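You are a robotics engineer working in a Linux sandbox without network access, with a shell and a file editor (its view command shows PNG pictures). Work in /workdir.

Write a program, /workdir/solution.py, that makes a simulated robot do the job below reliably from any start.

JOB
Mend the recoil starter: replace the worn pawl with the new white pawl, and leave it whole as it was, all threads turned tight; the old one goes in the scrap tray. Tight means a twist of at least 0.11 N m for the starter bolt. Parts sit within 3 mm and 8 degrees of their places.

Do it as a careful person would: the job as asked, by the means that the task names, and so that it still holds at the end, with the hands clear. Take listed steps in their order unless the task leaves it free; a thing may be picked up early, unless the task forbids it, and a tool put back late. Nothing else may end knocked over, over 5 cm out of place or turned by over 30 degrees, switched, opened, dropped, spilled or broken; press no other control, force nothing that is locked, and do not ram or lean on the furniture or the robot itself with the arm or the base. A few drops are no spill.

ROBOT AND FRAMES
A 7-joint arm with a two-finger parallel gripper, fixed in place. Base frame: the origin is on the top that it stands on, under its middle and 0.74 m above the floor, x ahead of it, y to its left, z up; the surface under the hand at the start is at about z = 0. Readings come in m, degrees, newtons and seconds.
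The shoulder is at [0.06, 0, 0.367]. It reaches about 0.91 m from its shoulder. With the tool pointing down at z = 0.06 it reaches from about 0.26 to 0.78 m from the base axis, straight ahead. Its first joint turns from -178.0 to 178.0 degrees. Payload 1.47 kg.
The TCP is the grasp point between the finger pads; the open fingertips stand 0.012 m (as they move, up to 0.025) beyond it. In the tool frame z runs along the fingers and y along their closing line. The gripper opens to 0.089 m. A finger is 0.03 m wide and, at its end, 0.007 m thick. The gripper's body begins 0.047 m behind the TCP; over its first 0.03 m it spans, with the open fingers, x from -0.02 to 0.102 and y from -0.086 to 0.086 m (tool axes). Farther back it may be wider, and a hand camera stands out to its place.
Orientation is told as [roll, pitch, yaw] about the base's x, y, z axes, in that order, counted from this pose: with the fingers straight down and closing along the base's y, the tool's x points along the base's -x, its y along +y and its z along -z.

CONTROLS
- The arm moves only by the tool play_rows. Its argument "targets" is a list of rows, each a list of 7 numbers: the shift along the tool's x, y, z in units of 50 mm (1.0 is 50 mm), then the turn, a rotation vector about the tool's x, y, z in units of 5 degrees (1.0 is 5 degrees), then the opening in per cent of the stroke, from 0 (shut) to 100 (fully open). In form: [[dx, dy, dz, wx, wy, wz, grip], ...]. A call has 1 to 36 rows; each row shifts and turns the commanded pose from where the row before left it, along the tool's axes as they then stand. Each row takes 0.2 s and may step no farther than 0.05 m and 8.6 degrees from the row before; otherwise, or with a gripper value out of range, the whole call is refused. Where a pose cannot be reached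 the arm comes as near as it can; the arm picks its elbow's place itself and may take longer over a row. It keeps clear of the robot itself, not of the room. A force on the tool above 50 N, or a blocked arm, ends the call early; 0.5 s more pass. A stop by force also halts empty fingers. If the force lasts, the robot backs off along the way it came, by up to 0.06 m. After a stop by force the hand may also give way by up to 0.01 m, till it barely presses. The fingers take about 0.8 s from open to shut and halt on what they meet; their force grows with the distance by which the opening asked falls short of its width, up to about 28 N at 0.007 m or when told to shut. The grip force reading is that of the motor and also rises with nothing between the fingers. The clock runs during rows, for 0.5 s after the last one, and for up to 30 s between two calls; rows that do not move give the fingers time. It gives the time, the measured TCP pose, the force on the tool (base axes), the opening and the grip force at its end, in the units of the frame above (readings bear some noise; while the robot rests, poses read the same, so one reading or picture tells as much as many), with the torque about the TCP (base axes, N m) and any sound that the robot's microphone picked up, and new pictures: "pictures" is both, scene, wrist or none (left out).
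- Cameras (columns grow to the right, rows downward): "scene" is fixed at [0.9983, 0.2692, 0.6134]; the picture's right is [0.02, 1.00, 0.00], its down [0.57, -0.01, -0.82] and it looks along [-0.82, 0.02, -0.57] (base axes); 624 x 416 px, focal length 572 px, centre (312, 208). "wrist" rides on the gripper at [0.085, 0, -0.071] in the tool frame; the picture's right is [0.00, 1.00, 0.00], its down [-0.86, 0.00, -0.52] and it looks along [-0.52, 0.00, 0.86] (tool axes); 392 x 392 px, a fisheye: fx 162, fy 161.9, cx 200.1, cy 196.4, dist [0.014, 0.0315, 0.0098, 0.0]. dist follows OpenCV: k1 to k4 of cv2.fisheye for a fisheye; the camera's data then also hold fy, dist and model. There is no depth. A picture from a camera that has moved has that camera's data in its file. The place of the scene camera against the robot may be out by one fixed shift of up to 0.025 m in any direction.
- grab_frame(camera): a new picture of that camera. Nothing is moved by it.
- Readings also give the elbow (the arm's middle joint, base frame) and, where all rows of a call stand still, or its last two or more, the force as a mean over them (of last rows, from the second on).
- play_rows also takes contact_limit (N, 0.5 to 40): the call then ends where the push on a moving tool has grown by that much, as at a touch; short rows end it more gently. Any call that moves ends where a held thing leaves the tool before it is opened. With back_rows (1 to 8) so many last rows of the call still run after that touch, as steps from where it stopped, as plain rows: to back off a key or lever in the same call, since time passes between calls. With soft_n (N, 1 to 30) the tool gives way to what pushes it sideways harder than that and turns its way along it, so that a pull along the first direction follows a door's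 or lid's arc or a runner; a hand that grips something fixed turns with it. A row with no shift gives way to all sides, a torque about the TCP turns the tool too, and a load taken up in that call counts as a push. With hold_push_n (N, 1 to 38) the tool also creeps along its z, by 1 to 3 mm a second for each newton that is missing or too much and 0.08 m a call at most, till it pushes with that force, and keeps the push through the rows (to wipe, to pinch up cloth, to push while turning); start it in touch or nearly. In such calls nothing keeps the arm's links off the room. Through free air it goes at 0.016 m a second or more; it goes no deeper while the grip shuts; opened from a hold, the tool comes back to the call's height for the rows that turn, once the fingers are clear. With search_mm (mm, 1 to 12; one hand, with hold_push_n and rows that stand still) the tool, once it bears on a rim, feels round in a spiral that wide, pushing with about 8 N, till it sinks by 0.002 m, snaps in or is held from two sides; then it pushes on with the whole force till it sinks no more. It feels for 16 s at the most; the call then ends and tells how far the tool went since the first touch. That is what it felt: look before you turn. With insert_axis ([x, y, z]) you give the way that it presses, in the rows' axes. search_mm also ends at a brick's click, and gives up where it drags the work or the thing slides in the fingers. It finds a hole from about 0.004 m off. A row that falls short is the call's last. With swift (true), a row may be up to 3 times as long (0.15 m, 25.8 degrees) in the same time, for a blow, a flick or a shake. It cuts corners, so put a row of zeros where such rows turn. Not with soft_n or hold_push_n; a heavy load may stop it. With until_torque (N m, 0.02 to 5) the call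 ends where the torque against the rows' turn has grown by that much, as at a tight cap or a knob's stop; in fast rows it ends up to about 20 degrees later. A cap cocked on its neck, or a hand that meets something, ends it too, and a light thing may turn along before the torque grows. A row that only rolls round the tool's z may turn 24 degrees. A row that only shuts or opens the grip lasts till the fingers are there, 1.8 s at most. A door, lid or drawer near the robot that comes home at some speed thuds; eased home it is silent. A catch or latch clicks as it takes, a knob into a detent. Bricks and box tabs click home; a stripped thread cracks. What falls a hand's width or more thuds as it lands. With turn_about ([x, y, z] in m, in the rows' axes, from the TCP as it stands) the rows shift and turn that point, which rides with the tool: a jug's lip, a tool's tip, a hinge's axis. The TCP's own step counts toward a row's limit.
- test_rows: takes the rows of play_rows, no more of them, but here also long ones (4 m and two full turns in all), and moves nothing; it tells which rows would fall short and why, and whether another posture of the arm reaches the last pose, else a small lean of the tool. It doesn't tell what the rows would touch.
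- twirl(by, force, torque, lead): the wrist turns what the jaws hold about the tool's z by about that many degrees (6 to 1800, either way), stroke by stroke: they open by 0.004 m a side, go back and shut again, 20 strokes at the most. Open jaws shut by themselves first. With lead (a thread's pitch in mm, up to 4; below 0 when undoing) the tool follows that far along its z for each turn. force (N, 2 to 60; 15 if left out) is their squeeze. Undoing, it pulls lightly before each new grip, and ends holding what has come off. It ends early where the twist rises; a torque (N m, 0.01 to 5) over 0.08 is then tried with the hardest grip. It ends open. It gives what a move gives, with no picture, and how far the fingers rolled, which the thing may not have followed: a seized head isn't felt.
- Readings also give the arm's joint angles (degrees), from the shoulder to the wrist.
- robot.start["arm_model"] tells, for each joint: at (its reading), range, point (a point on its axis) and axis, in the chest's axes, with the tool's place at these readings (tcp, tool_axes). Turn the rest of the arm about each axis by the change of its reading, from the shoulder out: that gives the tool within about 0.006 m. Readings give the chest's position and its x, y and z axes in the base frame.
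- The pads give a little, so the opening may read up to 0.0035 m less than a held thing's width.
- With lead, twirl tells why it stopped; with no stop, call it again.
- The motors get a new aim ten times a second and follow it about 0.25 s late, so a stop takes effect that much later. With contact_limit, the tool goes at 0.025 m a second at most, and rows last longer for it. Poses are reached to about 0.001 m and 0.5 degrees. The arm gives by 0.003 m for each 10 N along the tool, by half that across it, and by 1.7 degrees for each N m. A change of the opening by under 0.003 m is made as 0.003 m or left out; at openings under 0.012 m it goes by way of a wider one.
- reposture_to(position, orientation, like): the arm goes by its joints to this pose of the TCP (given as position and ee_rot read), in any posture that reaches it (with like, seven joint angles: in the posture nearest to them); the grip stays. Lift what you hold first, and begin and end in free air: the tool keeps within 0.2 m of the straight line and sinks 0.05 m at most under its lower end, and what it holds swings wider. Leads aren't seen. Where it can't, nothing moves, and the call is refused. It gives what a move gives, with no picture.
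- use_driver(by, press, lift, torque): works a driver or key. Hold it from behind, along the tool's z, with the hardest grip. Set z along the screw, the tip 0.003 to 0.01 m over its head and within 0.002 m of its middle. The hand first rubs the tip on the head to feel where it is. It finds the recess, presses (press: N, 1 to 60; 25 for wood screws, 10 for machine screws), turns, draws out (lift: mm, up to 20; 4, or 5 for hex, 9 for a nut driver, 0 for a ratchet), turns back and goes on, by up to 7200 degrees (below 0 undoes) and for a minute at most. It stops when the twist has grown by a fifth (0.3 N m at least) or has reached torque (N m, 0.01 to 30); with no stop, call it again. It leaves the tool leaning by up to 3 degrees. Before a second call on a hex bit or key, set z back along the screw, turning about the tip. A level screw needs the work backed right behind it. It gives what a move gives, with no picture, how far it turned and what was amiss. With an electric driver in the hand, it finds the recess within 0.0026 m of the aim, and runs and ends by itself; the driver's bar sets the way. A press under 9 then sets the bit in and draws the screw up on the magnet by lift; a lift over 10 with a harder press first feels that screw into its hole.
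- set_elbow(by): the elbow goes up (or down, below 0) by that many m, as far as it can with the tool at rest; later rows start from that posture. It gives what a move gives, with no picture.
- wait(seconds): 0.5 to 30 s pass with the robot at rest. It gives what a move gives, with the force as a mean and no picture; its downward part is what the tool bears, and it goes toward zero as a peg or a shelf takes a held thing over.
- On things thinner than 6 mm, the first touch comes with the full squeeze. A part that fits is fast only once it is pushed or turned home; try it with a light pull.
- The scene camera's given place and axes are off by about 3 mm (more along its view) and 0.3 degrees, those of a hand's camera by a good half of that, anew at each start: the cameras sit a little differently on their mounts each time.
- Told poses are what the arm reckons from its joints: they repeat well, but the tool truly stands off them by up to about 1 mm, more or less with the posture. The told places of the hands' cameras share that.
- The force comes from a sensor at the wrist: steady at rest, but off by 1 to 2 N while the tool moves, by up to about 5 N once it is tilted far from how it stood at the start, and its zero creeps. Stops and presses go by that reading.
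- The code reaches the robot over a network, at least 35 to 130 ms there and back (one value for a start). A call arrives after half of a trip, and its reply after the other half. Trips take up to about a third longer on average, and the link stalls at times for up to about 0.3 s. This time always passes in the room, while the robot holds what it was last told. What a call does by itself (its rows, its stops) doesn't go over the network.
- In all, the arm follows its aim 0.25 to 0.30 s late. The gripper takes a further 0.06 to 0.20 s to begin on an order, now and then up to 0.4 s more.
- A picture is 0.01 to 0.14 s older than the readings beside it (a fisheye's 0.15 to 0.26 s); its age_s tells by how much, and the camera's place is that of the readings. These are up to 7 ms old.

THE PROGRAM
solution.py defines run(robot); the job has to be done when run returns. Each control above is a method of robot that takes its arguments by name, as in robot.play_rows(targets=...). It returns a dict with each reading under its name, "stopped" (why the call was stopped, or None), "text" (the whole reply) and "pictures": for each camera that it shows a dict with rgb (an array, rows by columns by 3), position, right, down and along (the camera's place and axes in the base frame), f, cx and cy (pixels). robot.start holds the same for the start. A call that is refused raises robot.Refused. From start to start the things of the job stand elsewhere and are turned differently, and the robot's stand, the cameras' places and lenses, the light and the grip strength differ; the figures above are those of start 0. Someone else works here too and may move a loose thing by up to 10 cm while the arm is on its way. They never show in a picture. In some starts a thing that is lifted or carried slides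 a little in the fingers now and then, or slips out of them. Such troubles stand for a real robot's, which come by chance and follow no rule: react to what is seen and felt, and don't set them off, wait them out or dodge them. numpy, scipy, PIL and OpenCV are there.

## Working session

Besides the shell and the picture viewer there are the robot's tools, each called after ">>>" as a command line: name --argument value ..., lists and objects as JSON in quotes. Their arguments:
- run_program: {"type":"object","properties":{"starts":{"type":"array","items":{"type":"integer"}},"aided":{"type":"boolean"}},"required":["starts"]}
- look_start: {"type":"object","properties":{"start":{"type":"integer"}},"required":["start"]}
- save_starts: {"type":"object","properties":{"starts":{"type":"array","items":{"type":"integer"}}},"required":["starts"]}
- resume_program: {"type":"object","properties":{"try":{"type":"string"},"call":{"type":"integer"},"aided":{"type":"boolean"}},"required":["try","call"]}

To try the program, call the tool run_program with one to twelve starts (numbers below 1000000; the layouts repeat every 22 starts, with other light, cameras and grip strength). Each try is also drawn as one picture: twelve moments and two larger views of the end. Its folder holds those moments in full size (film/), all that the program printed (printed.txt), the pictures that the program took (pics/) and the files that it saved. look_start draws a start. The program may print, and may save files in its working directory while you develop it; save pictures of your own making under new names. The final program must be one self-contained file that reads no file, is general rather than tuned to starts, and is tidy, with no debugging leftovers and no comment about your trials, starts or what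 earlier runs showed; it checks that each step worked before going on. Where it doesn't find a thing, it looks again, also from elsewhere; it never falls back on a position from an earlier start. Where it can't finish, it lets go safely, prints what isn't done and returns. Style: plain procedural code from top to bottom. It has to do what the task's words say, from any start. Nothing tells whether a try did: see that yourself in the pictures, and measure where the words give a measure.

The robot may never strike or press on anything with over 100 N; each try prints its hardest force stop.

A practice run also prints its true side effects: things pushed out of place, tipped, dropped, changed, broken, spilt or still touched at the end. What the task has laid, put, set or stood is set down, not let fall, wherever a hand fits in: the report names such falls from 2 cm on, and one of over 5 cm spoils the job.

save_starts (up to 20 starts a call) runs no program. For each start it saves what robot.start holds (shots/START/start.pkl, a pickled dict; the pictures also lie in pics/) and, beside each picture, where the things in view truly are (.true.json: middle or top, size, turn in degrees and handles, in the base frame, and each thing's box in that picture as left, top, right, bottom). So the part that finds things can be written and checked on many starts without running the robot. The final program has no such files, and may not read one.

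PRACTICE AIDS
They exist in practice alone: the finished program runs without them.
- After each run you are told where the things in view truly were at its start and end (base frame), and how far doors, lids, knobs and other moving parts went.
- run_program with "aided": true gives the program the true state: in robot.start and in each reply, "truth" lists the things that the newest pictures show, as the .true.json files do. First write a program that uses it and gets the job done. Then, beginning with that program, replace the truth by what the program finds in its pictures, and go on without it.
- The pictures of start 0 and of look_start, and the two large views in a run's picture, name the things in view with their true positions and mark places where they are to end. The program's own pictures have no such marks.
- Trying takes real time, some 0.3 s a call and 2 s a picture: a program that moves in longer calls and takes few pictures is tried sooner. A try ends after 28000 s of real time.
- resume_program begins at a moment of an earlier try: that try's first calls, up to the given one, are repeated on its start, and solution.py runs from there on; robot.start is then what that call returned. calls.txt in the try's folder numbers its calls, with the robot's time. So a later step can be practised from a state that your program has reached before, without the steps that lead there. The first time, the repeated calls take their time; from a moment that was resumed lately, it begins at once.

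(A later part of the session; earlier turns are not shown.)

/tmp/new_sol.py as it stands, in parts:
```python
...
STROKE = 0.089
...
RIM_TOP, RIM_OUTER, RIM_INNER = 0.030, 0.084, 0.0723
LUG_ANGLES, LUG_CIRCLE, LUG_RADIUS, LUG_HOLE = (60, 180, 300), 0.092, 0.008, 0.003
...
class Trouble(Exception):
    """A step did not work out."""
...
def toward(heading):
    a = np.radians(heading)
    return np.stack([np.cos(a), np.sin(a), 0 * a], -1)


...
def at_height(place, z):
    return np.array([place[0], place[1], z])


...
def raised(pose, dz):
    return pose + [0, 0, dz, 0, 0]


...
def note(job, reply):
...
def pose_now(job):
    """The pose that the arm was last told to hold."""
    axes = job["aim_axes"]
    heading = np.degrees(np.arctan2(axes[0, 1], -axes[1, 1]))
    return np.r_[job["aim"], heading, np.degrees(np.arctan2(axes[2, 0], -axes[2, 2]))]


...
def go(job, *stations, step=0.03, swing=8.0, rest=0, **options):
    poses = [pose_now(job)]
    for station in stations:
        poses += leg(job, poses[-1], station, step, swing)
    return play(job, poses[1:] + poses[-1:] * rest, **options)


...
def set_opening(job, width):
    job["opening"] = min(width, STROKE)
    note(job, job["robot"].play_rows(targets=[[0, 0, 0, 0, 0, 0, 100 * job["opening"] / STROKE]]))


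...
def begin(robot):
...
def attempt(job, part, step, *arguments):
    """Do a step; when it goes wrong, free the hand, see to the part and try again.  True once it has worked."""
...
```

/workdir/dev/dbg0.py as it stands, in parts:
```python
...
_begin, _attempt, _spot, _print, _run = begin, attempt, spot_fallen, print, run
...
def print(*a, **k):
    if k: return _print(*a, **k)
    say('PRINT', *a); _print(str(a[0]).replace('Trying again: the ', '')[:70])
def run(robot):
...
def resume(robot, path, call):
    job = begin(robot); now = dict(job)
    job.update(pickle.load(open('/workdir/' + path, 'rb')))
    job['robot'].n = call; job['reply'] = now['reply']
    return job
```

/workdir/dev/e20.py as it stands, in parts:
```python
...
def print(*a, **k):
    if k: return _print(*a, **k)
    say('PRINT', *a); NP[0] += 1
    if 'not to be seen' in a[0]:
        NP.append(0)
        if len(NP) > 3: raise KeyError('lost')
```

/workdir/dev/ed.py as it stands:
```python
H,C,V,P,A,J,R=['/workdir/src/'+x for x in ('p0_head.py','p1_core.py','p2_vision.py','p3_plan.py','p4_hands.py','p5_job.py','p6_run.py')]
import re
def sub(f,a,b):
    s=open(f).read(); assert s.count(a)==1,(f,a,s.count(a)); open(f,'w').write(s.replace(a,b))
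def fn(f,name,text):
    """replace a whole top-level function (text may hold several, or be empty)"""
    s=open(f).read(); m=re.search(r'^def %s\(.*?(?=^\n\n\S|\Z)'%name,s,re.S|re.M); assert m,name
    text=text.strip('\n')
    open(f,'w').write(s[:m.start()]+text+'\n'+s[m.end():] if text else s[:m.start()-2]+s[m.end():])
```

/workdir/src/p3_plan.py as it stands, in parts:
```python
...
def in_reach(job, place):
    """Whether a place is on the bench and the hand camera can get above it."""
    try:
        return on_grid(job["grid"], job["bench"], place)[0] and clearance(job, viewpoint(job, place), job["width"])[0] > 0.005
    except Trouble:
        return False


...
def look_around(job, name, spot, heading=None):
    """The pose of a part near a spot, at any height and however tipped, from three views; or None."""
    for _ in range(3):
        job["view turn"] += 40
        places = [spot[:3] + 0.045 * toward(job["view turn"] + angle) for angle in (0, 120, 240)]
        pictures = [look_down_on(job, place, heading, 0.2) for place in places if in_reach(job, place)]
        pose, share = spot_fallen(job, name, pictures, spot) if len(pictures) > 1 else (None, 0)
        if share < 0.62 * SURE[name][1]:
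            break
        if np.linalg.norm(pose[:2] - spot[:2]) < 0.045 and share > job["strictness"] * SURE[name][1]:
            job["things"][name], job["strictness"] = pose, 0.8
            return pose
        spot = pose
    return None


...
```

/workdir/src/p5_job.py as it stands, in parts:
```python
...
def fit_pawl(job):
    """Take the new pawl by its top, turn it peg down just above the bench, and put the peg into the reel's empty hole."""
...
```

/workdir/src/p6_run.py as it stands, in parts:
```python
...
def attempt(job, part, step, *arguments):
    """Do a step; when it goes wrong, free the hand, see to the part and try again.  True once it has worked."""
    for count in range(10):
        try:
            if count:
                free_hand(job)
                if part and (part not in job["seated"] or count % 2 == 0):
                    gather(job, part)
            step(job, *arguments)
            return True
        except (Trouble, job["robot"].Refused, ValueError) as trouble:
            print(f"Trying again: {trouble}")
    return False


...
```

```bash
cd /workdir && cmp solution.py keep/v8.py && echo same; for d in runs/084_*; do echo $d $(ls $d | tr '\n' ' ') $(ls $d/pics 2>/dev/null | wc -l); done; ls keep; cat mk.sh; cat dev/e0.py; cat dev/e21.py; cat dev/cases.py
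```

```text
same
runs/084_start176 calls.txt film.png printed.txt solution.py 0
runs/084_start177 calls.txt film.png printed.txt solution.py 0
runs/084_start178 calls.txt film.png printed.txt solution.py 0
runs/084_start179 calls.txt film.png printed.txt solution.py 0
runs/084_start180 calls.txt film.png printed.txt solution.py 0
runs/084_start181 calls.txt film.png printed.txt solution.py 0
runs/084_start182 calls.txt film.png printed.txt solution.py 0
runs/084_start183 calls.txt film.png printed.txt solution.py 0
runs/084_start184 calls.txt film.png printed.txt solution.py 0
runs/084_start185 calls.txt film.png printed.txt solution.py 0
runs/084_start186 calls.txt film.png printed.txt solution.py 0
007
009
010
011_13
013
018_4
021
cal0.npy
cases.pkl
d
fall
j
slip
smoke_fall.pkl
smoke_job.pkl
v1.py
v2.py
v3.py
v4.py
v5.py
v6.py
v7.py
v8.py
#!/bin/bash
cd /workdir; cat src/p*.py dev/dbg0.py "$@" > solution.py; python3 -m pyflakes solution.py 2>/dev/null || python3 -c "import ast;ast.parse(open('solution.py').read())"


# resume a washer drop
def where(job):
    for cam in ('wrist', 'scene'):
        for t in job['robot'].grab_frame(camera=cam).get('truth') or []:
            if t['name'] == 'brake washer': return np.linalg.norm(t['centre'][:2] - job['things']['starter'][:2]), t['centre'][2], t['tilt']
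    return 9, 9, 9
def _run(robot):
    c = min(pickle.load(open('/workdir/keep/cases.pkl', 'rb')), key=lambda c: np.linalg.norm(np.subtract(c['pos'], robot.start['position'])))
    job = resume(robot, c['job'], c['call']); note(job, robot.start); job['aim'], job['aim_axes'] = job['place'], job['axes']; job['opening'] = .0445
    job['seated'].discard('washer'); job['things']['washer'] = np.r_[job['place'][:2], .03, 0, 0]; job['turned'].setdefault('washer', 0); job['tried'] = []
    calls = [0]
    def drill(job):
        calls[0] += 1
        if calls[0] == 1: raise Trouble('dropped')
        put_back(job, 'washer')
    _print(attempt(job, 'washer', drill), where(job))
import glob,re,pickle,sys
cases=[]
for f in sorted(glob.glob('/workdir/runs/0[6-9]*/log.txt')):
    L=open(f).read().split('\n'); call=None
    for i,l in enumerate(L):
        if l.startswith('STEP drill'): call=l.split()[-1]
        if l.startswith('DROP') and call:
            m=re.match(r'\s+#(\d+) play\S* ([\d.]+) (\[.*?\])',L[i+3])
            end=next((x for x in L[i:] if x.startswith('END')),'LOST')
            if m: cases.append(dict(t=f.split('/')[-2],call=int(m[1]),pos=eval(m[3]),job='runs/%s/job_%s.pkl'%(f.split('/')[-2],call),drop=l,end=end))
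pickle.dump(cases,open('/workdir/keep/cases.pkl','wb'))
for c in cases:
    if not c['end'].startswith(('END True 0','END True 1')) and c['t']>=sys.argv[1]: print(c['t'],c['call'],c['drop'],c['end'])
```

View /workdir/runs/084_start181/film.png

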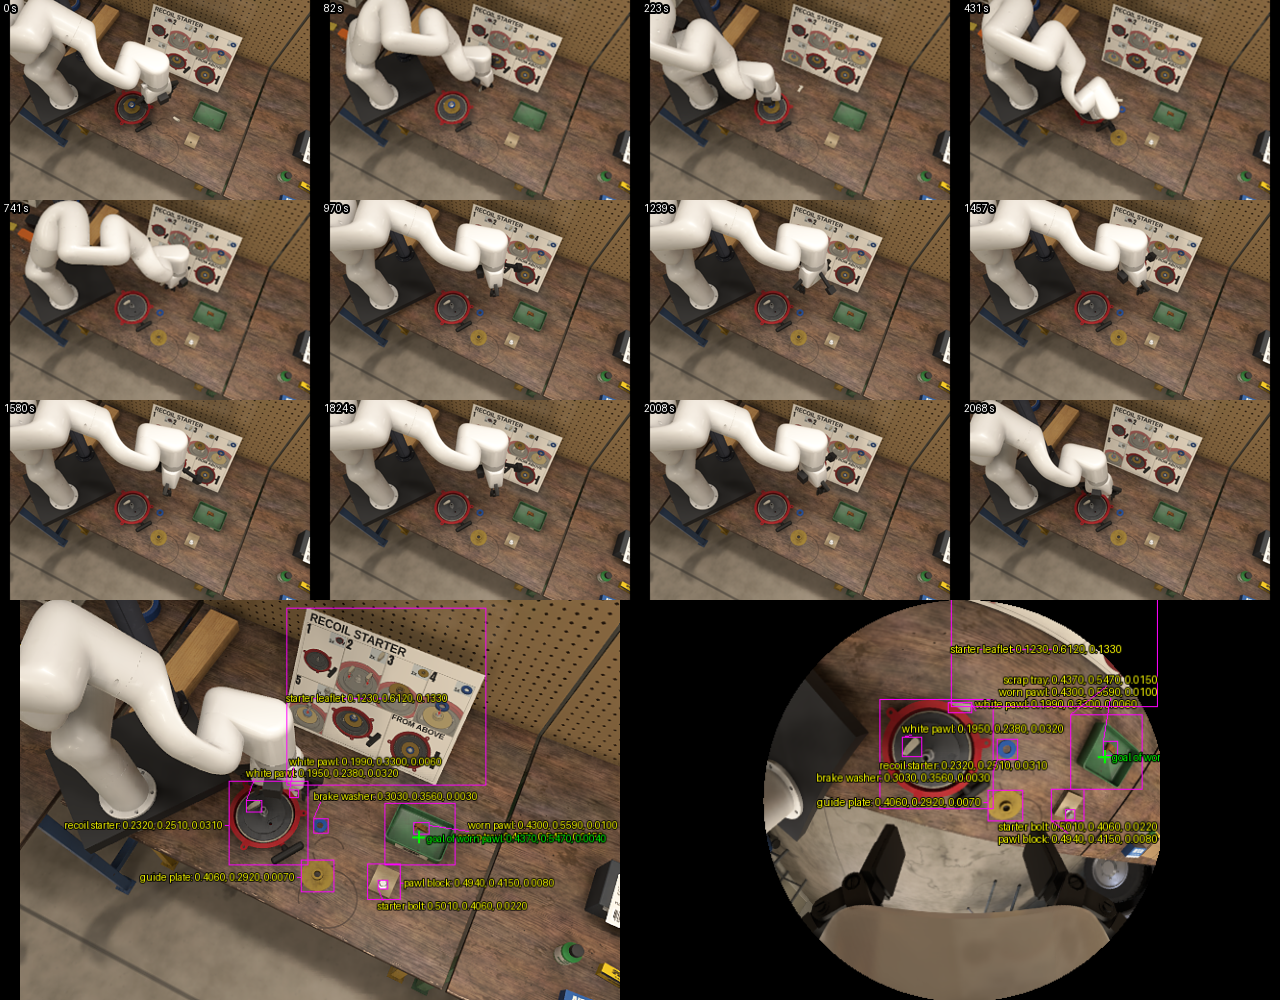

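```bash
cd /workdir && cat dev/dbg0.py; for d in runs/0[4-8]*_start*; do n=${d##*start}; n=${n%%_*}; if [ $((n%22)) = 5 ]; then echo $d $(grep -h "Trying again" $d/printed.txt | sed 's/Trying again: //' | sort | uniq -c | tr -s ' ' | tr '\n' ';' | cut -c1-200); fi; done
```

```text
# ---- debug harness
import pickle, time, traceback
np.set_printoptions(suppress=True, linewidth=200, precision=4)
LOG = open('log.txt', 'w'); TRUTH = []; JOB = []; DROP = {}
TRUE = {'pawl': 'white pawl', 'worn pawl': 'worn pawl', 'bolt': 'starter bolt', 'washer': 'brake washer', 'plate': 'guide plate'}
def say(*a): print(*a, file=LOG, flush=True)
def short(job, tag=''):
    r = job['reply']
    say('   ', tag, r['time'], r['position'], np.round(pose_now(job)[3:], 1), 'err', np.round((job['place'] - job['aim']) * 1000, 1), 'F', r['contact_force'], 'M', r['moment'][2], 'w', r['width'], 'q', np.round(r['joint angles']).astype(int).tolist(), (r['stopped'] or '')[:70])
def swept(m, a, b):
    P = []
    for t in np.linspace(0, 1, 11):
        p = np.array(m['tcp'], float); q = np.array(a) * (1 - t) + np.array(b) * t
        for j in range(6, -1, -1):
            p = m['point'][j] + Rotation.from_rotvec(np.array(m['axis'][j]) * (q[j] - m['at'][j]), degrees=True).apply(p - m['point'][j])
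        P.append(p)
    P = (np.array(P) - P[-1]) * 1000
    return 'xy %.0f z %.0f..%.0f' % (np.hypot(*P[:, :2].T).max(), P[:, 2].min(), P[:, 2].max())
class Spy:
    def __init__(s, r):
        s.r = r; s.start = r.start; s.Refused = r.Refused; s.n = 0
        s.rng = np.random.default_rng(int(r.start['pictures']['wrist']['rgb'].sum()) + DROP.get('seed', 0) if 'wrist' in r.start.get('pictures', {}) else 1)
    def __getattr__(s, k):
        def f(**kw):
            job = JOB[0]
            if k == 'play_rows' and job['held'] and DROP.get(job['held'][0], 0) > 0 and len(kw['targets']) > 3 and s.rng.random() < DROP['p']:
                DROP[job['held'][0]] -= 1; rows = kw['targets']; say('INJECT', job['held'][0])
                s.r.play_rows(**dict(kw, targets=rows[:s.rng.integers(1, len(rows))])); s.r.play_rows(targets=[[0, 0, -.08, 0, 0, 0, 0]])
                s.r.play_rows(targets=[[0] * 6 + [100 * (job['width'] + .02) / STROKE]]); s.r.wait(seconds=.5)
                s.n += 4; r = s.r.play_rows(targets=[[0] * 7])
                return dict(r, stopped='injected')
            r = getattr(s.r, k)(**kw); s.n += 1
            if k == 'reposture_to': say('REPOSTURE', np.round(job['reply']['joint angles']), np.round(r['joint angles']), r['stopped'], 'dev', swept(s.start['arm_model'], job['reply']['joint angles'], r['joint angles']))
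            if k == 'grab_frame' and r.get('truth') and kw['camera'] == 'wrist':
                TRUTH[:] = r['truth']
                if job['held']: say('    H', job['held'][0], held_pose(job), [(t['centre'], t['yaw'], t['tilt']) for t in TRUTH if t['name'] == TRUE[job['held'][0]]])
            return r
        return f
def tr(job, *names):
    for t in TRUTH:
        if any(n in t['name'] for n in names): say('    T', t['name'], t.get('centre'), t['yaw'], t.get('tilt'), t.get('foot_top_z'))
def brief(v):
    if isinstance(v, (str, int, bool, type(None))): return str(v)
    if isinstance(v, float): return '%.4f' % v
    if isinstance(v, np.ndarray): return str(v) if v.size < 12 else '..'
    if isinstance(v, tuple): return '(' + ', '.join(brief(x) for x in v) + ')'
    return getattr(v, '__name__', '.')
def trace(*names, state=False):
    def wrapit(name, fn):
        def g(*a, **k):
            if not state: say('#%d' % JOB[0]['robot'].n, name, *[brief(x) for x in a if not isinstance(x, dict)])
            try: r = fn(*a, **k)
            finally:
                if state: short(JOB[0], '#%d ' % JOB[0]['robot'].n + name + str(list(k.values()) or ''))
            if not state and r is not None: say('   =', name, brief(r))
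            return r
        g.__name__ = name
        return g
    for n in names:
        if n in globals(): globals()[n] = wrapit(n, globals()[n])
_begin, _attempt, _spot, _print, _run = begin, attempt, spot_fallen, print, run
def begin(robot):
    JOB[:] = [_begin(Spy(robot))]; return JOB[0]
def save(job, tag):
    pickle.dump({k: v for k, v in job.items() if k not in ('robot', 'reply')}, open('job_%d.pkl' % job['robot'].n, 'wb')); say('STEP', tag, 'call', job['robot'].n)
def attempt(job, part, step, *a):
    save(job, ' '.join([step.__name__, *a])); r = _attempt(job, part, step, *a); tr(job, 'recoil', TRUE.get(part, 'zzz')); return r
def spot_fallen(job, name, pictures, middle):
    pickle.dump((name, middle, pictures, list(TRUTH), dict({k: job[k] for k in ('things', 'bench', 'side', 'seated')}, grid=job['grid'][:2, :2].copy())), open('fall_%d.pkl' % job['robot'].n, 'wb'))
    tr(job, TRUE[name]); return _spot(job, name, pictures, middle)
def print(*a, **k):
    if k: return _print(*a, **k)
    say('PRINT', *a); _print(str(a[0]).replace('Trying again: the ', '')[:70])
def run(robot):
    try: _run(robot)
    except Exception as e: say(traceback.format_exc()); _print('CRASH', repr(e)[:100])
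trace('play', 'set_opening', 'spin', state=True)
trace('find', 'recognise', 'first_look', 'choose_station', 'take', 'set_down', 'let_go', 'shut_on', 'fit_in', 'see_seated', 'hover', 'come_down', 'park', 'bear_down', 'touch_bolt', 'gather', 'locate', 'spot_fallen', 'free_hand', 'swing_home', 'nip_up')
def resume(robot, path, call):
    job = begin(robot); now = dict(job)
    job.update(pickle.load(open('/workdir/' + path, 'rb')))
    job['robot'].n = call; job['reply'] = now['reply']
    return job
runs/040_start49 10 object of too small depth for desired array;
runs/043_start49
runs/047_start71 1 the pawl is not in the fingers;
runs/056_start93
runs/064_start115
runs/068_start2205
runs/077_start2403
runs/078_start137
runs/081_start159
runs/083_start49 1 the pawl slipped from the fingers; 1 the worn pawl is not in the fingers; 1 the worn pawl slipped from the fingers;
runs/084_start181 1 the fingers do not come down beside the pawl; 1 the pawl is not in the fingers; 4 the pawl is not to be seen; 4 the pawl slipped from the fingers;
```

```bash
cd /workdir && ./mk.sh dev/e0.py && ./ck | tail -1
```

```text
smoke ok
```

>>> run_program --starts '[181,176,184,183]' --aided true

```text
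start 181: the program ran to its end; ended at 711 s after 342 calls; force stops 0; side effects: none; picture: runs/085_start181/film.png
truly, at the start (base frame, m): recoil starter middle [0.232, 0.251, 0.031], turned 1.0 degrees; white pawl middle [0.371, 0.406, 0.011], turned -60.0 degrees; guide plate middle [0.224, 0.251, 0.051], turned 1.0 degrees; brake washer middle [0.224, 0.251, 0.059], turned 1.0 degrees; starter bolt middle [0.224, 0.251, 0.057], turned 1.0 degrees; scrap top [0.437, 0.547, 0.004], turned 35.0 degrees; pawl block middle [0.493, 0.416, 0.008], turned 35.0 degrees; scrap tray middle [0.437, 0.547, 0.015], turned 35.0 degrees; starter leaflet middle [0.123, 0.612, 0.133], turned 35.0 degrees
truly, at the end (base frame, m): recoil starter middle [0.232, 0.25, 0.031], turned 1.0 degrees; white pawl middle [0.253, 0.262, 0.032], turned 0.0 degrees; guide plate middle [0.224, 0.25, 0.051], turned 1.0 degrees; brake washer middle [0.224, 0.25, 0.059], turned 0.0 degrees; starter bolt middle [0.224, 0.25, 0.057], turned 138.0 degrees; worn pawl middle [0.438, 0.548, 0.011], turned -49.0 degrees; scrap top [0.437, 0.547, 0.004], turned 35.0 degrees; pawl block middle [0.493, 0.415, 0.008], turned 35.0 degrees; starter leaflet middle [0.123, 0.612, 0.133], turned 35.0 degrees; scrap tray middle [0.437, 0.547, 0.015], turned 35.0 degrees
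plate is not in the fingers
The bolt is tightened to 0.21 N m.
The starter is mended.

start 176: the program ran to its end; ended at 736 s after 370 calls; force stops 0; side effects: none; picture: runs/085_start176/film.png
truly, at the start (base frame, m): recoil starter middle [0.244, 0.237, 0.031], turned 45.0 degrees; white pawl middle [0.332, 0.476, 0.011], turned 60.0 degrees; guide plate middle [0.238, 0.231, 0.051], turned 45.0 degrees; brake washer middle [0.238, 0.231, 0.059], turned 45.0 degrees; starter bolt middle [0.238, 0.231, 0.057], turned 45.0 degrees; scrap top [0.435, 0.513, 0.004], turned 36.0 degrees; starter leaflet middle [0.118, 0.499, 0.133], turned 38.0 degrees
truly, at the end (base frame, m): recoil starter middle [0.244, 0.238, 0.031], turned 46.0 degrees; white pawl middle [0.25, 0.261, 0.032], turned 45.0 degrees; guide plate middle [0.239, 0.232, 0.051], turned 47.0 degrees; brake washer middle [0.239, 0.232, 0.059], turned 45.0 degrees; starter bolt middle [0.239, 0.232, 0.057], turned 135.0 degrees; worn pawl middle [0.424, 0.523, 0.01], turned 44.0 degrees; scrap top [0.435, 0.513, 0.004], turned 36.0 degrees; starter leaflet middle [0.118, 0.499, 0.133], turned 38.0 degrees; pawl block middle [0.492, 0.382, 0.008], turned 36.0 degrees; scrap tray middle [0.435, 0.513, 0.015], turned 36.0 degrees
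plate slipped from the fingers
plate slipped from the fingers
The bolt is tightened to 0.18 N m.
The starter is mended.

start 184: the program ran to its end; ended at 689 s after 343 calls; force stops 0; side effects: none; picture: runs/085_start184/film.png
truly, at the start (base frame, m): recoil starter middle [0.302, 0.331, 0.031], turned 31.0 degrees; white pawl middle [0.276, 0.302, 0.032], turned -149.0 degrees; white pawl middle [0.547, 0.359, 0.011], turned -172.0 degrees; guide plate middle [0.295, 0.327, 0.051], turned 31.0 degrees; brake washer middle [0.295, 0.327, 0.059], turned 31.0 degrees; starter bolt middle [0.295, 0.327, 0.057], turned 31.0 degrees; scrap top [0.43, 0.542, 0.004], turned 37.0 degrees; pawl block middle [0.491, 0.413, 0.008], turned 37.0 degrees; scrap tray middle [0.43, 0.542, 0.015], turned 37.0 degrees
truly, at the end (base frame, m): recoil starter middle [0.3, 0.33, 0.031], turned 30.0 degrees; white pawl middle [0.312, 0.351, 0.032], turned 28.0 degrees; guide plate middle [0.292, 0.326, 0.051], turned 30.0 degrees; brake washer middle [0.292, 0.326, 0.059], turned 29.0 degrees; starter bolt middle [0.293, 0.326, 0.057], turned 137.0 degrees; worn pawl middle [0.429, 0.544, 0.011], turned -33.0 degrees; scrap top [0.43, 0.542, 0.004], turned 37.0 degrees; pawl block middle [0.491, 0.413, 0.008], turned 38.0 degrees; scrap tray middle [0.43, 0.542, 0.015], turned 37.0 degrees; starter leaflet middle [-0.017, 0.468, 0.133], turned 26.0 degrees
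The bolt is tightened to 0.21 N m.
The starter is mended.

start 183: the program ran to its end; ended at 684 s after 326 calls; force stops 0; side effects: none; picture: runs/085_start183/film.png
truly, at the start (base frame, m): recoil starter middle [0.377, 0.257, 0.031], turned 35.0 degrees; white pawl middle [0.576, 0.325, 0.011], turned 83.0 degrees; guide plate middle [0.371, 0.252, 0.051], turned 35.0 degrees; brake washer middle [0.371, 0.252, 0.059], turned 35.0 degrees; starter bolt middle [0.371, 0.252, 0.057], turned 35.0 degrees; scrap top [0.497, 0.511, 0.004], turned 31.0 degrees; starter leaflet middle [0.038, 0.533, 0.133], turned 23.0 degrees
truly, at the end (base frame, m): recoil starter middle [0.38, 0.258, 0.031], turned 32.0 degrees; guide plate middle [0.373, 0.253, 0.051], turned 32.0 degrees; brake washer middle [0.373, 0.254, 0.059], turned 32.0 degrees; starter bolt middle [0.373, 0.253, 0.057], turned 122.0 degrees; worn pawl middle [0.487, 0.52, 0.01], turned 43.0 degrees; scrap top [0.497, 0.511, 0.004], turned 31.0 degrees; pawl block middle [0.543, 0.375, 0.008], turned 31.0 degrees; scrap tray middle [0.497, 0.511, 0.015], turned 31.0 degrees; starter leaflet middle [0.038, 0.533, 0.133], turned 23.0 degrees
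The bolt is tightened to 0.16 N m.
The starter is mended.
```

```bash
cd /workdir && python3 - <<'EOF'
L=[l.split() for l in open('runs/084_start181/calls.txt')]
t0=0;o=[]
for l in L[:480]:
    t=float(l[1]); k=l[3]
    o.append('[%s:G]'%l[0] if k=='grab_frame' else ('%.1f'%(t-t0) if k=='play_rows' else k[:4]+'%.1f'%(t-t0))); t0=t
print(' '.join(o[25:75])); print(); print(' '.join(o[150:]))
EOF
awk '/STEP fit_pawl/,/STEP cover_pawls/' runs/085_start181/log.txt | cut -c1-230
```

```text
[26:G] 7.2 0.8 [29:G] 1.8 0.8 [32:G] 2.4 4.8 3.2 set_1.3 5.7 0.8 1.2 1.3 3.8 3.7 1.2 1.3 4.2 [46:G] 1.5 3.0 3.5 5.9 0.8 2.0 1.3 3.4 3.7 1.2 1.2 2.7 [59:G] 1.6 7.8 1.8 [63:G] 4.2 0.8 1.2 0.8 2.2 1.3 3.6 4.6 2.2 1.2 1.7 1.2

1.4 4.0 0.8 [154:G] 3.6 1.3 1.4 4.0 2.2 4.1 1.2 1.2 3.1 [164:G] 6.3 1.2 [167:G] 1.8 3.0 3.5 set_1.3 6.0 0.9 1.2 3.0 1.6 3.7 [178:G] 1.8 [180:G] 2.0 [182:G] 8.0 [184:G] 1.8 [186:G] 2.0 [188:G] 6.8 [190:G] 2.0 1.1 [193:G] 2.1 [195:G] 1.7 3.1 3.4 5.9 0.9 1.7 1.3 3.4 7.3 2.2 1.5 2.6 [208:G] 2.2 [210:G] 2.1 [212:G] 8.6 [214:G] 2.1 [216:G] 1.9 [218:G] 6.4 [220:G] 2.1 1.2 [223:G] 3.0 [225:G] 2.7 3.4 3.2 5.7 0.8 1.3 1.2 5.0 3.6 1.2 1.3 7.8 1.5 [239:G] 1.7 3.1 3.4 6.0 0.8 1.8 1.2 3.5 3.9 1.2 1.2 2.7 [252:G] 1.3 3.0 3.4 6.0 0.8 1.8 1.2 0.6 3.1 1.4 3.4 [264:G] 2.1 [266:G] 1.9 [268:G] 6.9 [270:G] 2.1 1.2 [273:G] 2.1 [275:G] 2.7 3.2 3.2 5.7 0.8 1.2 1.5 2.4 3.7 1.3 1.2 4.3 [288:G] 1.7 3.0 3.4 6.0 0.8 1.8 1.2 3.5 3.7 1.0 1.2 2.6 [301:G] 1.2 3.1 3.4 6.1 0.8 1.8 1.2 3.4 1.8 2.2 1.5 2.2 [314:G] 1.8 [316:G] 2.0 [318:G] 8.4 [320:G] 1.9 [322:G] 1.9 [324:G] 6.6 [326:G] 2.1 1.2 [329:G] 6.3 0.8 [332:G] 2.3 3.4 3.3 5.7 0.8 1.2 1.2 6.0 3.9 1.2 1.2 7.9 1.4 [346:G] 1.6 3.1 3.4 6.0 0.9 1.8 1.2 3.4 1.5 2.2 1.6 2.7 [359:G] 1.9 [361:G] 1.9 [363:G] 8.6 [365:G] 2.1 [367:G] 1.9 [369:G] 8.5 [371:G] 1.8 [373:G]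 2.0 [375:G] 10.2 [377:G] 1.9 [379:G] 1.9 [381:G] 8.7 [383:G] 1.9 [385:G] 2.1 [387:G] 7.6 [389:G] 1.9 [391:G] 1.9 [393:G] 9.2 [395:G] 1.9 [397:G] 8.2 [399:G] 2.7 [401:G] 2.1 [403:G] 1.8 [405:G] 8.9 [407:G] 2.1 [409:G] 2.1 [411:G] 8.1 [413:G] 1.8 [415:G] 2.1 [417:G] [418:G] 7.4 [420:G] 1.9 [422:G] 1.8 [424:G] 8.4 [426:G] 1.8 [428:G] 1.8 [430:G] 8.7 [432:G] 2.1 [434:G] 1.9 [436:G] 10.2 [438:G] 2.5 [440:G] 7.0 [442:G] 1.8 [444:G] 1.9 [446:G] 10.5 [448:G] 3.7 [450:G] [451:G] 8.8 [453:G] 1.9 [455:G] 1.8 [457:G] 7.9 [459:G] 1.9 [461:G] 1.9 [463:G] 7.3 [465:G] 2.3 1.1 [468:G] 4.5 [470:G] 3.6 [472:G] [473:G] 7.5 1.2 [476:G] 2.7 0.9 [479:G] 4.6
STEP fit_pawl call 164
#164 find pawl 205.3287
    #165 play 355.0 [0.2726, 0.457, 0.1054] [-153.   -0.] err [ 0.7 -0.7  0.3] F [0.3, 0.6, -0.7] M -0.01 w 0.0232 q [63, 28, 2, 121, -2, 32, -140] 
    #166 play[8] 356.2 [0.272, 0.4582, 0.0995] [-153.    0.] err [0.2 0.3 0.4] F [0.4, 0.6, -0.8] M -0.01 w 0.0232 q [63, 28, 2, 121, -2, 31, -140] 
#167 recognise pawl . [  0.1961   0.4192   0.006  205.3287  90.    ] 0.1400
   = recognise [  0.1963   0.4191   0.006  205.0792  90.    ]
   = find [  0.1963   0.4191   0.006  205.0792  90.    ]
#167 choose_station pawl
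    #168 set_opening 358.2 [0.2721, 0.4579, 0.0995] [-153.    0.] err [0.3 0.  0.4] F [0.3, 0.6, -0.7] M -0.02 w 0.0484 q [63, 28, 2, 121, -2, 31, -140] 
    #169 play 361.3 [0.2134, 0.4268, 0.0994] [-154.9   65. ] err [ 0.4 -0.1  0.3] F [0.2, -0.2, -0.7] M -0.05 w 0.0484 q [46, 66, 14, 69, 18, 104, -152] 
    #170 play[8] 364.7 [0.2135, 0.427, 0.06] [-154.9   65. ] err [0.5 0.1 0.9] F [0.2, -0.2, -0.5] M -0.05 w 0.0484 q [46, 72, 14, 65, 17, 102, -152] 
#170 take pawl [  0.1963   0.4191   0.006  205.0792  90.    ] [  0.2129   0.4269   0.0239 205.0792  65.    ] 0.0360
    #171 play[3] 370.8 [0.2137, 0.4273, 0.0234] [-154.9   65. ] err [0.7 0.3 0.1] F [0.2, -0.4, 0.0] M -0.07 w 0.0484 q [47, 78, 14, 60, 16, 101, -153] stopped in row 27: the force on the tool changed by as much as was ask
    #172 play 371.6 [0.2135, 0.4269, 0.0249] [-154.9   65. ] err [ 0.4 -0.1 -0. ] F [0.2, -0.5, -0.8] M -0.09 w 0.0484 q [47, 77, 14, 60, 16, 101, -153] 
#172 shut_on pawl [  0.1963   0.4191   0.006  205.0792  90.    ] 0.0360
    #173 set_opening 373.4 [0.2136, 0.427, 0.0251] [-154.9   65. ] err [0.5 0.  0.2] F [0.2, -0.7, -0.6] M -0.11 w 0.036 q [47, 77, 14, 60, 16, 101, -153] 
    #174 play[5] 374.6 [0.2134, 0.427, 0.0401] [-154.9   65. ] err [0.3 0.  0.1] F [-0.1, -0.1, -1.2] M -0.03 w 0.036 q [46, 75, 15, 62, 16, 101, -152] 
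    #175 play 378.1 [0.1888, 0.415, 0.0604] [-155.    0.] err [ 0.7 -0.2  0. ] F [0.6, 0.8, -0.5] M -0.02 w 0.036 q [70, 26, 2, 135, -2, 19, -130] 
#175 hover starter <lambda>
    #177 play 386.7 [0.2719, 0.2641, 0.1017] [  2.4 -25. ] err [ 0.1 -0.2  0.1] F [0.1, 0.3, -0.6] M 0.0 w 0.036 q [77, 20, -34, 138, 36, 51, 12] 
    H pawl [0.2529 0.2634 0.0826 2.3157 0.1999] [([0.196, 0.237, 0.032], -178.0, 0), ([0.253, 0.263, 0.077], 3.0, 1)]
   = hover [  0.225    0.2506   0.0002 362.2227   0.    ]
#178 fit_in [  0.2725   0.2645   0.0662 362.2227 -25.    ] 0.0063
    #179 play[4] 389.8 [0.2725, 0.2642, 0.0698] [  2.2 -25. ] err [-0.  -0.2 -0.4] F [0.2, 0.0, -0.6] M -0.01 w 0.036 q [76, 26, -31, 136, 42, 49, 7] 
    #180 play[3] 392.0 [0.2723, 0.2642, 0.0613] [  2.2 -25. ] err [-0.2 -0.2  0.1] F [-0.2, 0.6, 0.0] M 0.02 w 0.036 q [75, 28, -30, 136, 43, 48, 6] stopped in row 8: the force on the tool changed by as much as was aske
#180 let_go 0.0400 0.0080
    #181 set_opening 393.6 [0.2723, 0.2642, 0.0612] [  2.2 -25. ] err [-0.2 -0.2  0. ] F [0.3, 0.6, -0.3] M 0.02 w 0.0436 q [75, 28, -30, 136, 43, 48, 6] 
    #182 play 395.1 [0.2721, 0.2639, 0.1011] [  2.2 -25. ] err [-0.3 -0.4 -0. ] F [0.3, 0.1, -0.1] M -0.02 w 0.0436 q [78, 20, -34, 138, 36, 52, 12] 
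#182 see_seated pawl
    #183 play 397.7 [0.1404, 0.2561, 0.1191] [-3.4 -0. ] err [0.2 0.4 0.1] F [0.5, 0.7, -0.3] M -0.02 w 0.0436 q [89, -9, -19, 170, -8, 19, 82] 
#184 hover starter <lambda>
    #185 play 398.8 [0.1404, 0.2561, 0.1191] [-3.4 -0. ] err [0.2 0.4 0.1] F [0.5, 0.8, -0.3] M -0.02 w 0.0436 q [89, -9, -19, 170, -8, 19, 82] 
   = hover [  0.2245   0.2501   0.0002 362.274    0.    ]
   = see_seated [  0.2537   0.263    0.0376 361.0749   0.    ]
#186 swing_home pawl [  0.2537   0.263    0.0376 361.0749   0.    ]
    T recoil starter [0.233, 0.251, 0.031] 2.0 0 [0.0, 0.061]
    T white pawl [0.196, 0.237, 0.032] -178.0 0 [0.022, 0.043]
    T white pawl [0.253, 0.263, 0.032] 1.0 0 [0.022, 0.043]
STEP cover_pawls call 186
```

```bash
cd /workdir && cat > dev/e23.py <<'EOF'


# where is the held pawl between the pads?
def _run(robot):
    job = begin(robot)
    for k in range(3):
        r = robot.grab_frame(camera='wrist')
        for t in r.get('truth') or []:
            if t['name'] == 'white pawl' and np.linalg.norm(np.subtract(t['centre'], job['place'])) < .15:
                _print(t['centre'], t['yaw'], t['tilt'], t.get('foot_top_z'), 'tool mm', np.round(1000 * (t['centre'] - job['place']) @ job['axes'], 1))
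        _print(job['place'], pose_now(job)[3:], job['width'], job['reply']['finger_force'], job['reply']['stopped'])
        note(job, robot.wait(seconds=1))
EOF
./mk.sh dev/e23.py && ./ck | tail -1
```

```text
smoke ok
```

>>> resume_program --try "084_start181" --call 259 --aided true

```text
start 181: the program ran to its end; ended at 559 s after 6 calls; force stops 0; side effects: none; picture: runs/086_start181/film.png
truly, at the start (base frame, m): recoil starter middle [0.232, 0.251, 0.031], turned 1.0 degrees; white pawl middle [0.371, 0.406, 0.011], turned -60.0 degrees; guide plate middle [0.224, 0.251, 0.051], turned 1.0 degrees; brake washer middle [0.224, 0.251, 0.059], turned 1.0 degrees; starter bolt middle [0.224, 0.251, 0.057], turned 1.0 degrees; scrap top [0.437, 0.547, 0.004], turned 35.0 degrees; pawl block middle [0.493, 0.416, 0.008], turned 35.0 degrees; scrap tray middle [0.437, 0.547, 0.015], turned 35.0 degrees; starter leaflet middle [0.123, 0.612, 0.133], turned 35.0 degrees
truly, at the end (base frame, m): recoil starter middle [0.232, 0.251, 0.031], turned 2.0 degrees; white pawl middle [0.195, 0.238, 0.032], turned -178.0 degrees; white pawl middle [0.164, 0.4, 0.011], turned 61.0 degrees; guide plate middle [0.406, 0.292, 0.007], turned -5.0 degrees; brake washer middle [0.294, 0.372, 0.003], turned -2.0 degrees; starter bolt middle [0.501, 0.406, 0.022], turned 13.0 degrees; worn pawl middle [0.43, 0.559, 0.01], turned 32.0 degrees; scrap top [0.437, 0.547, 0.004], turned 35.0 degrees; starter leaflet middle [0.123, 0.612, 0.133], turned 35.0 degrees; scrap tray middle [0.437, 0.547, 0.015], turned 35.0 degrees; pawl block middle [0.494, 0.415, 0.008], turned 35.0 degrees; length of timber middle [-0.252, 0.259, 0.019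], turned 122.0 degrees
[0.159, 0.399, 0.016] 60.0 163 [0.001, 0.031] tool mm [-21.   -3.9  11.7]
[0.1582 0.4031 0.04  ] [-143.8625   65.0005] 0.0348 0.1 None
[0.164, 0.4, 0.011] 61.0 180 [0.0, 0.022] tool mm [-27.4  -6.    9.4]
[0.158  0.403  0.0398] [-143.8625   65.0005] 0.0276 0.1 None
[0.164, 0.4, 0.011] 61.0 180 [0.0, 0.022] tool mm [-27.4  -6.    9.4]
[0.158  0.403  0.0398] [-143.8625   65.0005] 0.0276 0.0 None
```

>>> resume_program --try "085_start181" --call 174 --aided true

```text
start 181: the program ran to its end; ended at 379 s after 6 calls; force stops 0; side effects: st pawl2 is still touched; picture: runs/087_start181/film.png
truly, at the start (base frame, m): recoil starter middle [0.232, 0.251, 0.031], turned 1.0 degrees; white pawl middle [0.371, 0.406, 0.011], turned -60.0 degrees; guide plate middle [0.224, 0.251, 0.051], turned 1.0 degrees; brake washer middle [0.224, 0.251, 0.059], turned 1.0 degrees; starter bolt middle [0.224, 0.251, 0.057], turned 1.0 degrees; scrap top [0.437, 0.547, 0.004], turned 35.0 degrees; pawl block middle [0.493, 0.416, 0.008], turned 35.0 degrees; scrap tray middle [0.437, 0.547, 0.015], turned 35.0 degrees; starter leaflet middle [0.123, 0.612, 0.133], turned 35.0 degrees
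truly, at the end (base frame, m): recoil starter middle [0.233, 0.251, 0.031], turned 2.0 degrees; white pawl middle [0.196, 0.237, 0.032], turned -178.0 degrees; white pawl middle [0.192, 0.417, 0.021], turned -65.0 degrees; guide plate middle [0.407, 0.292, 0.007], turned -4.0 degrees; brake washer middle [0.295, 0.373, 0.003], turned -2.0 degrees; starter bolt middle [0.5, 0.405, 0.022], turned 14.0 degrees; worn pawl middle [0.438, 0.548, 0.011], turned -49.0 degrees; scrap top [0.437, 0.547, 0.004], turned 35.0 degrees; starter leaflet middle [0.123, 0.612, 0.133], turned 35.0 degrees; scrap tray middle [0.437, 0.547, 0.015], turned 35.0 degrees; pawl block middle [0.493, 0.415, 0.008], turned 35.0 degrees
[0.192, 0.417, 0.021] -65.0 90 [0.015, 0.027] tool mm [-7.3  0.1 29.8]
[0.2137 0.427  0.0402] [-154.9   64.9] 0.036 27.0 None
[0.192, 0.417, 0.021] -65.0 90 [0.014, 0.027] tool mm [-7.   0.1 29.8]
[0.2138 0.4271 0.04  ] [-154.9   64.9] 0.036 27.5 None
[0.192, 0.417, 0.021] -65.0 90 [0.014, 0.027] tool mm [-7.   0.1 29.8]
[0.2138 0.4271 0.04  ] [-154.9   64.9] 0.036 27.4 None
```

```bash
cd /workdir && cat > dev/e23.py <<'EOF'


# where is the held pawl between the pads?
def show(job, tag):
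    r = job['robot'].grab_frame(camera='wrist')
    for t in r.get('truth') or []:
        if t['name'] == 'white pawl' and np.linalg.norm(np.subtract(t['centre'], job['place'])) < .1:
            _print(tag, t['centre'], t['yaw'], t['tilt'], 'tool mm', np.round(1000 * (t['centre'] - job['place']) @ job['axes'], 1), job['place'], np.round(pose_now(job)[3:]), job['width'], job['reply']['finger_force'])
def _run(robot):
    job = begin(robot); job['opening'] = .048
    show(job, 'open')
    set_opening(job, .028); show(job, 'shut')
    go(job, raised(pose_now(job), .015), step=.005, contact_limit=5); show(job, 'lifted')
    note(job, robot.wait(seconds=1)); show(job, 'later')
EOF
./mk.sh dev/e23.py && ./ck | tail -1
```

```text
smoke ok
```

>>> resume_program --try "084_start181" --call 257 --aided true

```text
start 181: the program ran to its end; ended at 556 s after 7 calls; force stops 0; side effects: none; picture: runs/088_start181/film.png
truly, at the start (base frame, m): recoil starter middle [0.232, 0.251, 0.031], turned 1.0 degrees; white pawl middle [0.371, 0.406, 0.011], turned -60.0 degrees; guide plate middle [0.224, 0.251, 0.051], turned 1.0 degrees; brake washer middle [0.224, 0.251, 0.059], turned 1.0 degrees; starter bolt middle [0.224, 0.251, 0.057], turned 1.0 degrees; scrap top [0.437, 0.547, 0.004], turned 35.0 degrees; pawl block middle [0.493, 0.416, 0.008], turned 35.0 degrees; scrap tray middle [0.437, 0.547, 0.015], turned 35.0 degrees; starter leaflet middle [0.123, 0.612, 0.133], turned 35.0 degrees
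truly, at the end (base frame, m): recoil starter middle [0.232, 0.251, 0.031], turned 2.0 degrees; white pawl middle [0.195, 0.238, 0.032], turned -178.0 degrees; white pawl middle [0.154, 0.397, 0.011], turned 59.0 degrees; guide plate middle [0.406, 0.292, 0.007], turned -5.0 degrees; brake washer middle [0.294, 0.372, 0.003], turned -2.0 degrees; starter bolt middle [0.501, 0.406, 0.022], turned 13.0 degrees; worn pawl middle [0.43, 0.559, 0.01], turned 32.0 degrees; scrap top [0.437, 0.547, 0.004], turned 35.0 degrees; starter leaflet middle [0.123, 0.612, 0.133], turned 35.0 degrees; scrap tray middle [0.437, 0.547, 0.015], turned 35.0 degrees; pawl block middle [0.494, 0.415, 0.008], turned 35.0 degrees; length of timber middle [-0.252, 0.259, 0.019], turned 122.0 degrees
open [0.147, 0.395, 0.011] 36.0 180 tool mm [-6.6  0.  18. ] [0.158  0.4029 0.0246] [-144.   65.] 0.0476 0.1
shut [0.148, 0.395, 0.011] 36.0 180 tool mm [-6.9 -0.5 17.4] [0.1581 0.4029 0.0246] [-144.   65.] 0.036 27.1
lifted [0.154, 0.397, 0.011] 59.0 180 tool mm [-22.9  -2.7  18.2] [0.1579 0.4031 0.0395] [-144.   65.] 0.0276 0.0
later [0.154, 0.397, 0.011] 59.0 180 tool mm [-23.   -2.8  18.2] [0.1579 0.4032 0.0395] [-144.   65.] 0.0276 0.0
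```

```bash
cd /workdir && python3 - <<'EOF'
# across logged aided runs: held pawl at the starter hover: estimated vs true position
import glob,re,numpy as np,collections
rows=[]
for f in sorted(glob.glob('runs/0[3-8]*/log.txt')):
    for l in open(f):
        m=re.match(r'\s+H pawl \[(.*?)\] (\[.*\])',l)
        if m:
            e=np.array(m[1].split(),float)
            if abs(e[4])>10: continue
            for c,yaw,tilt in eval(m[2]):
                if np.linalg.norm(np.array(c)-e[:3])<.02:
                    h=np.radians(e[3]); d=np.array(c)-e[:3]+[0,0,.00475]
                    n=int(f.split('start')[1].split('/')[0].split('_')[0])
                    rows.append((f[5:-8],n%22,1000*(d[0]*np.cos(h)+d[1]*np.sin(h)),1000*d[2],tilt))
a=np.array([r[2:] for r in rows]); print(len(a),a.mean(0),a.std(0)); print(np.percentile(a[:,1],[0,5,25,50,75,95,100]))
for r in sorted(rows,key=lambda r:r[3])[:8]: print(r[0],r[1],np.round(r[2:],1))
EOF
```

```text
77 [ 0.10196302 -0.45649351  0.54545455] [0.56078465 0.54827656 0.78202957]
[-1.75 -1.27 -0.85 -0.45 -0.05  0.27  0.95]
054_start1053 19 [-0.1 -1.8  0. ]
085_start184 8 [ 0.1 -1.7  1. ]
079_start2539 9 [-0.1 -1.4  0. ]
077_start2403 5 [-0.6 -1.3  1. ]
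034_start40 18 [ 0.4 -1.3  0. ]
046_start62 18 [-0.3 -1.3  0. ]
085_start176 0 [-1.  -1.3  1. ]
037_start31 9 [ 0.3 -1.2  1. ]
```

```bash
cd /workdir && python3 - <<'EOF'
exec(open('/workdir/dev/ed.py').read())
sub(P,'''    """The pose of a part near a spot, at any height and however tipped, from three views; or None."""
    for _ in range(3):
        job["view turn"] += 40
        places = [spot[:3] + 0.045 * toward(job["view turn"] + angle) for angle in (0, 120, 240)]
''','''    """The pose of a part near a spot, at any height and however tipped, from three views; or None.

    A spot under the starter's rim is looked at from farther out.
    """
    for _ in range(3):
        job["view turn"] += 40
        out = at_height(spot[:3] - job["things"]["starter"][:3], 0)
        hidden = RIM_INNER < np.linalg.norm(out) < LUG_CIRCLE + LUG_RADIUS and spot[2] < RIM_TOP and in_reach(job, spot[:3] + out)
        places = [spot[:3] + 0.8 * hidden * out + 0.045 * toward(job["view turn"] + angle) for angle in (0, 120, 240)]
''')
sub(R,'for count in range(10):','for count in range(14):')
EOF
cat > dev/e24.py <<'EOF'


# resume 084_181 after the last slip
def _run(robot):
    job = resume(robot, 'runs/085_start181/job_164.pkl', 358); note(job, robot.start); job['aim'], job['aim_axes'] = job['place'], job['axes']; job['opening'] = STROKE
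    job['things']['pawl'] = np.r_[.2, .41, .1, 0, 0]; job['things']['starter'][:2] = .224, .251
    calls = [0]
    def drill(job):
        calls[0] += 1
        if calls[0] == 1: raise Trouble('dropped')
        fit_pawl(job)
    _print(attempt(job, 'pawl', drill))
EOF
./mk.sh dev/e24.py && ./ck | tail -3; cat dev/e20.py; cat dev/drops.py
```

```text
0.028809309005737305
[ 0.4823  0.15    0.0247 19.8537  0.    ]
smoke ok

# washer drop drill
def where(job):
    for cam in ('wrist', 'scene'):
        for t in job['robot'].grab_frame(camera=cam).get('truth') or []:
            if t['name'] == 'brake washer': return np.linalg.norm(t['centre'][:2] - job['things']['starter'][:2]), t['centre'][2], t['tilt']
    return 9, 9, 9
def _run(robot):
    job = begin(robot); rng = job['robot'].rng
    attempt(job, None, survey); find(job, 'pawl'); choose_station(job, 'pawl'); attempt(job, 'pawl', lay_pawl_ready); attempt(job, 'bolt', stand_bolt)
    things, out = job['things'], []
    for k in range(10):
        calls = [0]
        def drill(job):
            calls[0] += 1
            if calls[0] == 1:
                name = 'washer'; grip_by = lambda: top_grip(name, seat(job, name), bearing(seat(job, name)))
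                set_opening(job, .047); hover(job, "starter", lambda: raised(grip_by(), 0.035)); come_down(job, name, grip_by())
                shut_on(job, name, seat(job, name), WASHER_WIDTH); lift(job, .026)
                r, a, low = rng.uniform(.005, .07) if k % 3 == 2 else rng.uniform(.083, .095), rng.uniform(0, 360), rng.random() < .5
                d, v = toward(a), .01 if low else .02
                p = pose_now(job); p[:3] += d * (r + 1.7 * v); go(job, p, rest=2)
                if low: p[2] += (.04 if r > .075 else .057 if r > .045 else .07) - .083; go(job, p, step=.005)
                step = -d * v @ job['axes'] / .05
                job['robot'].play_rows(targets=[[*step, 0, 0, 0, 0], [*step, 0, 0, 0, 50], [0, 0, -.4, 0, 0, 0, 50]])
                note(job, job['robot'].wait(seconds=5)); job['aim'] = job['place']; part_with(job); job['opening'] = .0445
                go(job, np.r_[job['aim'][:2], .17, pose_now(job)[3:]])
                say('DROP low %d r %.3f ->' % (low, r), '%.3f z %.3f tilt %d' % where(job))
                raise Trouble('dropped')
            put_back(job, 'washer')
        n0 = NP[0]; ok = attempt(job, 'washer', drill)
        say('END', ok, NP[0] - n0 - 1, '%.3f z %.3f tilt %d' % where(job)); out.append(NP[0] - n0 - 1)
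        if not ok: break
    _print(out)
NP = [0]
def print(*a, **k):
    if k: return _print(*a, **k)
    say('PRINT', *a); NP[0] += 1
    if 'not to be seen' in a[0]:
        NP.append(0)
        if len(NP) > 3: raise KeyError('lost')
import sys,glob
for f in sorted(glob.glob('/workdir/runs/%s*/log.txt'%sys.argv[1])):
    cur=None; rows=[]
    for l in open(f):
        if l.startswith('STEP drill'): call=l.split()[-1]
        if l.startswith('DROP'): cur=[f.split('/')[-2][9:],'#'+call,l[5:].strip(),[], 'LOST']; rows.append(cur)
        elif cur and l.startswith('PRINT') and 'dropped' not in l: cur[3].append(l.strip()[-14:])
        elif cur and l.startswith('END'): cur[4]=l[4:].strip(); cur=None
    for r in rows: print(*r)
```

>>> resume_program --try "084_start181" --call 358 --aided true

```text
start 181: the program ran to its end; ended at 915 s after 82 calls; force stops 3, the hardest at 75 N; side effects: none; picture: runs/089_start181/film.png
truly, at the start (base frame, m): recoil starter middle [0.232, 0.251, 0.031], turned 1.0 degrees; white pawl middle [0.371, 0.406, 0.011], turned -60.0 degrees; guide plate middle [0.224, 0.251, 0.051], turned 1.0 degrees; brake washer middle [0.224, 0.251, 0.059], turned 1.0 degrees; starter bolt middle [0.224, 0.251, 0.057], turned 1.0 degrees; scrap top [0.437, 0.547, 0.004], turned 35.0 degrees; pawl block middle [0.493, 0.416, 0.008], turned 35.0 degrees; scrap tray middle [0.437, 0.547, 0.015], turned 35.0 degrees; starter leaflet middle [0.123, 0.612, 0.133], turned 35.0 degrees
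truly, at the end (base frame, m): recoil starter middle [0.232, 0.251, 0.031], turned 2.0 degrees; white pawl middle [0.195, 0.238, 0.032], turned -178.0 degrees; white pawl middle [0.251, 0.264, 0.032], turned 4.0 degrees; guide plate middle [0.406, 0.292, 0.007], turned -5.0 degrees; brake washer middle [0.294, 0.372, 0.003], turned -2.0 degrees; starter bolt middle [0.501, 0.406, 0.022], turned 13.0 degrees; worn pawl middle [0.43, 0.559, 0.01], turned 32.0 degrees; scrap top [0.437, 0.547, 0.004], turned 35.0 degrees; pawl block middle [0.494, 0.415, 0.008], turned 35.0 degrees; scrap tray middle [0.437, 0.547, 0.015], turned 35.0 degrees
Trying again: dropped
True
```

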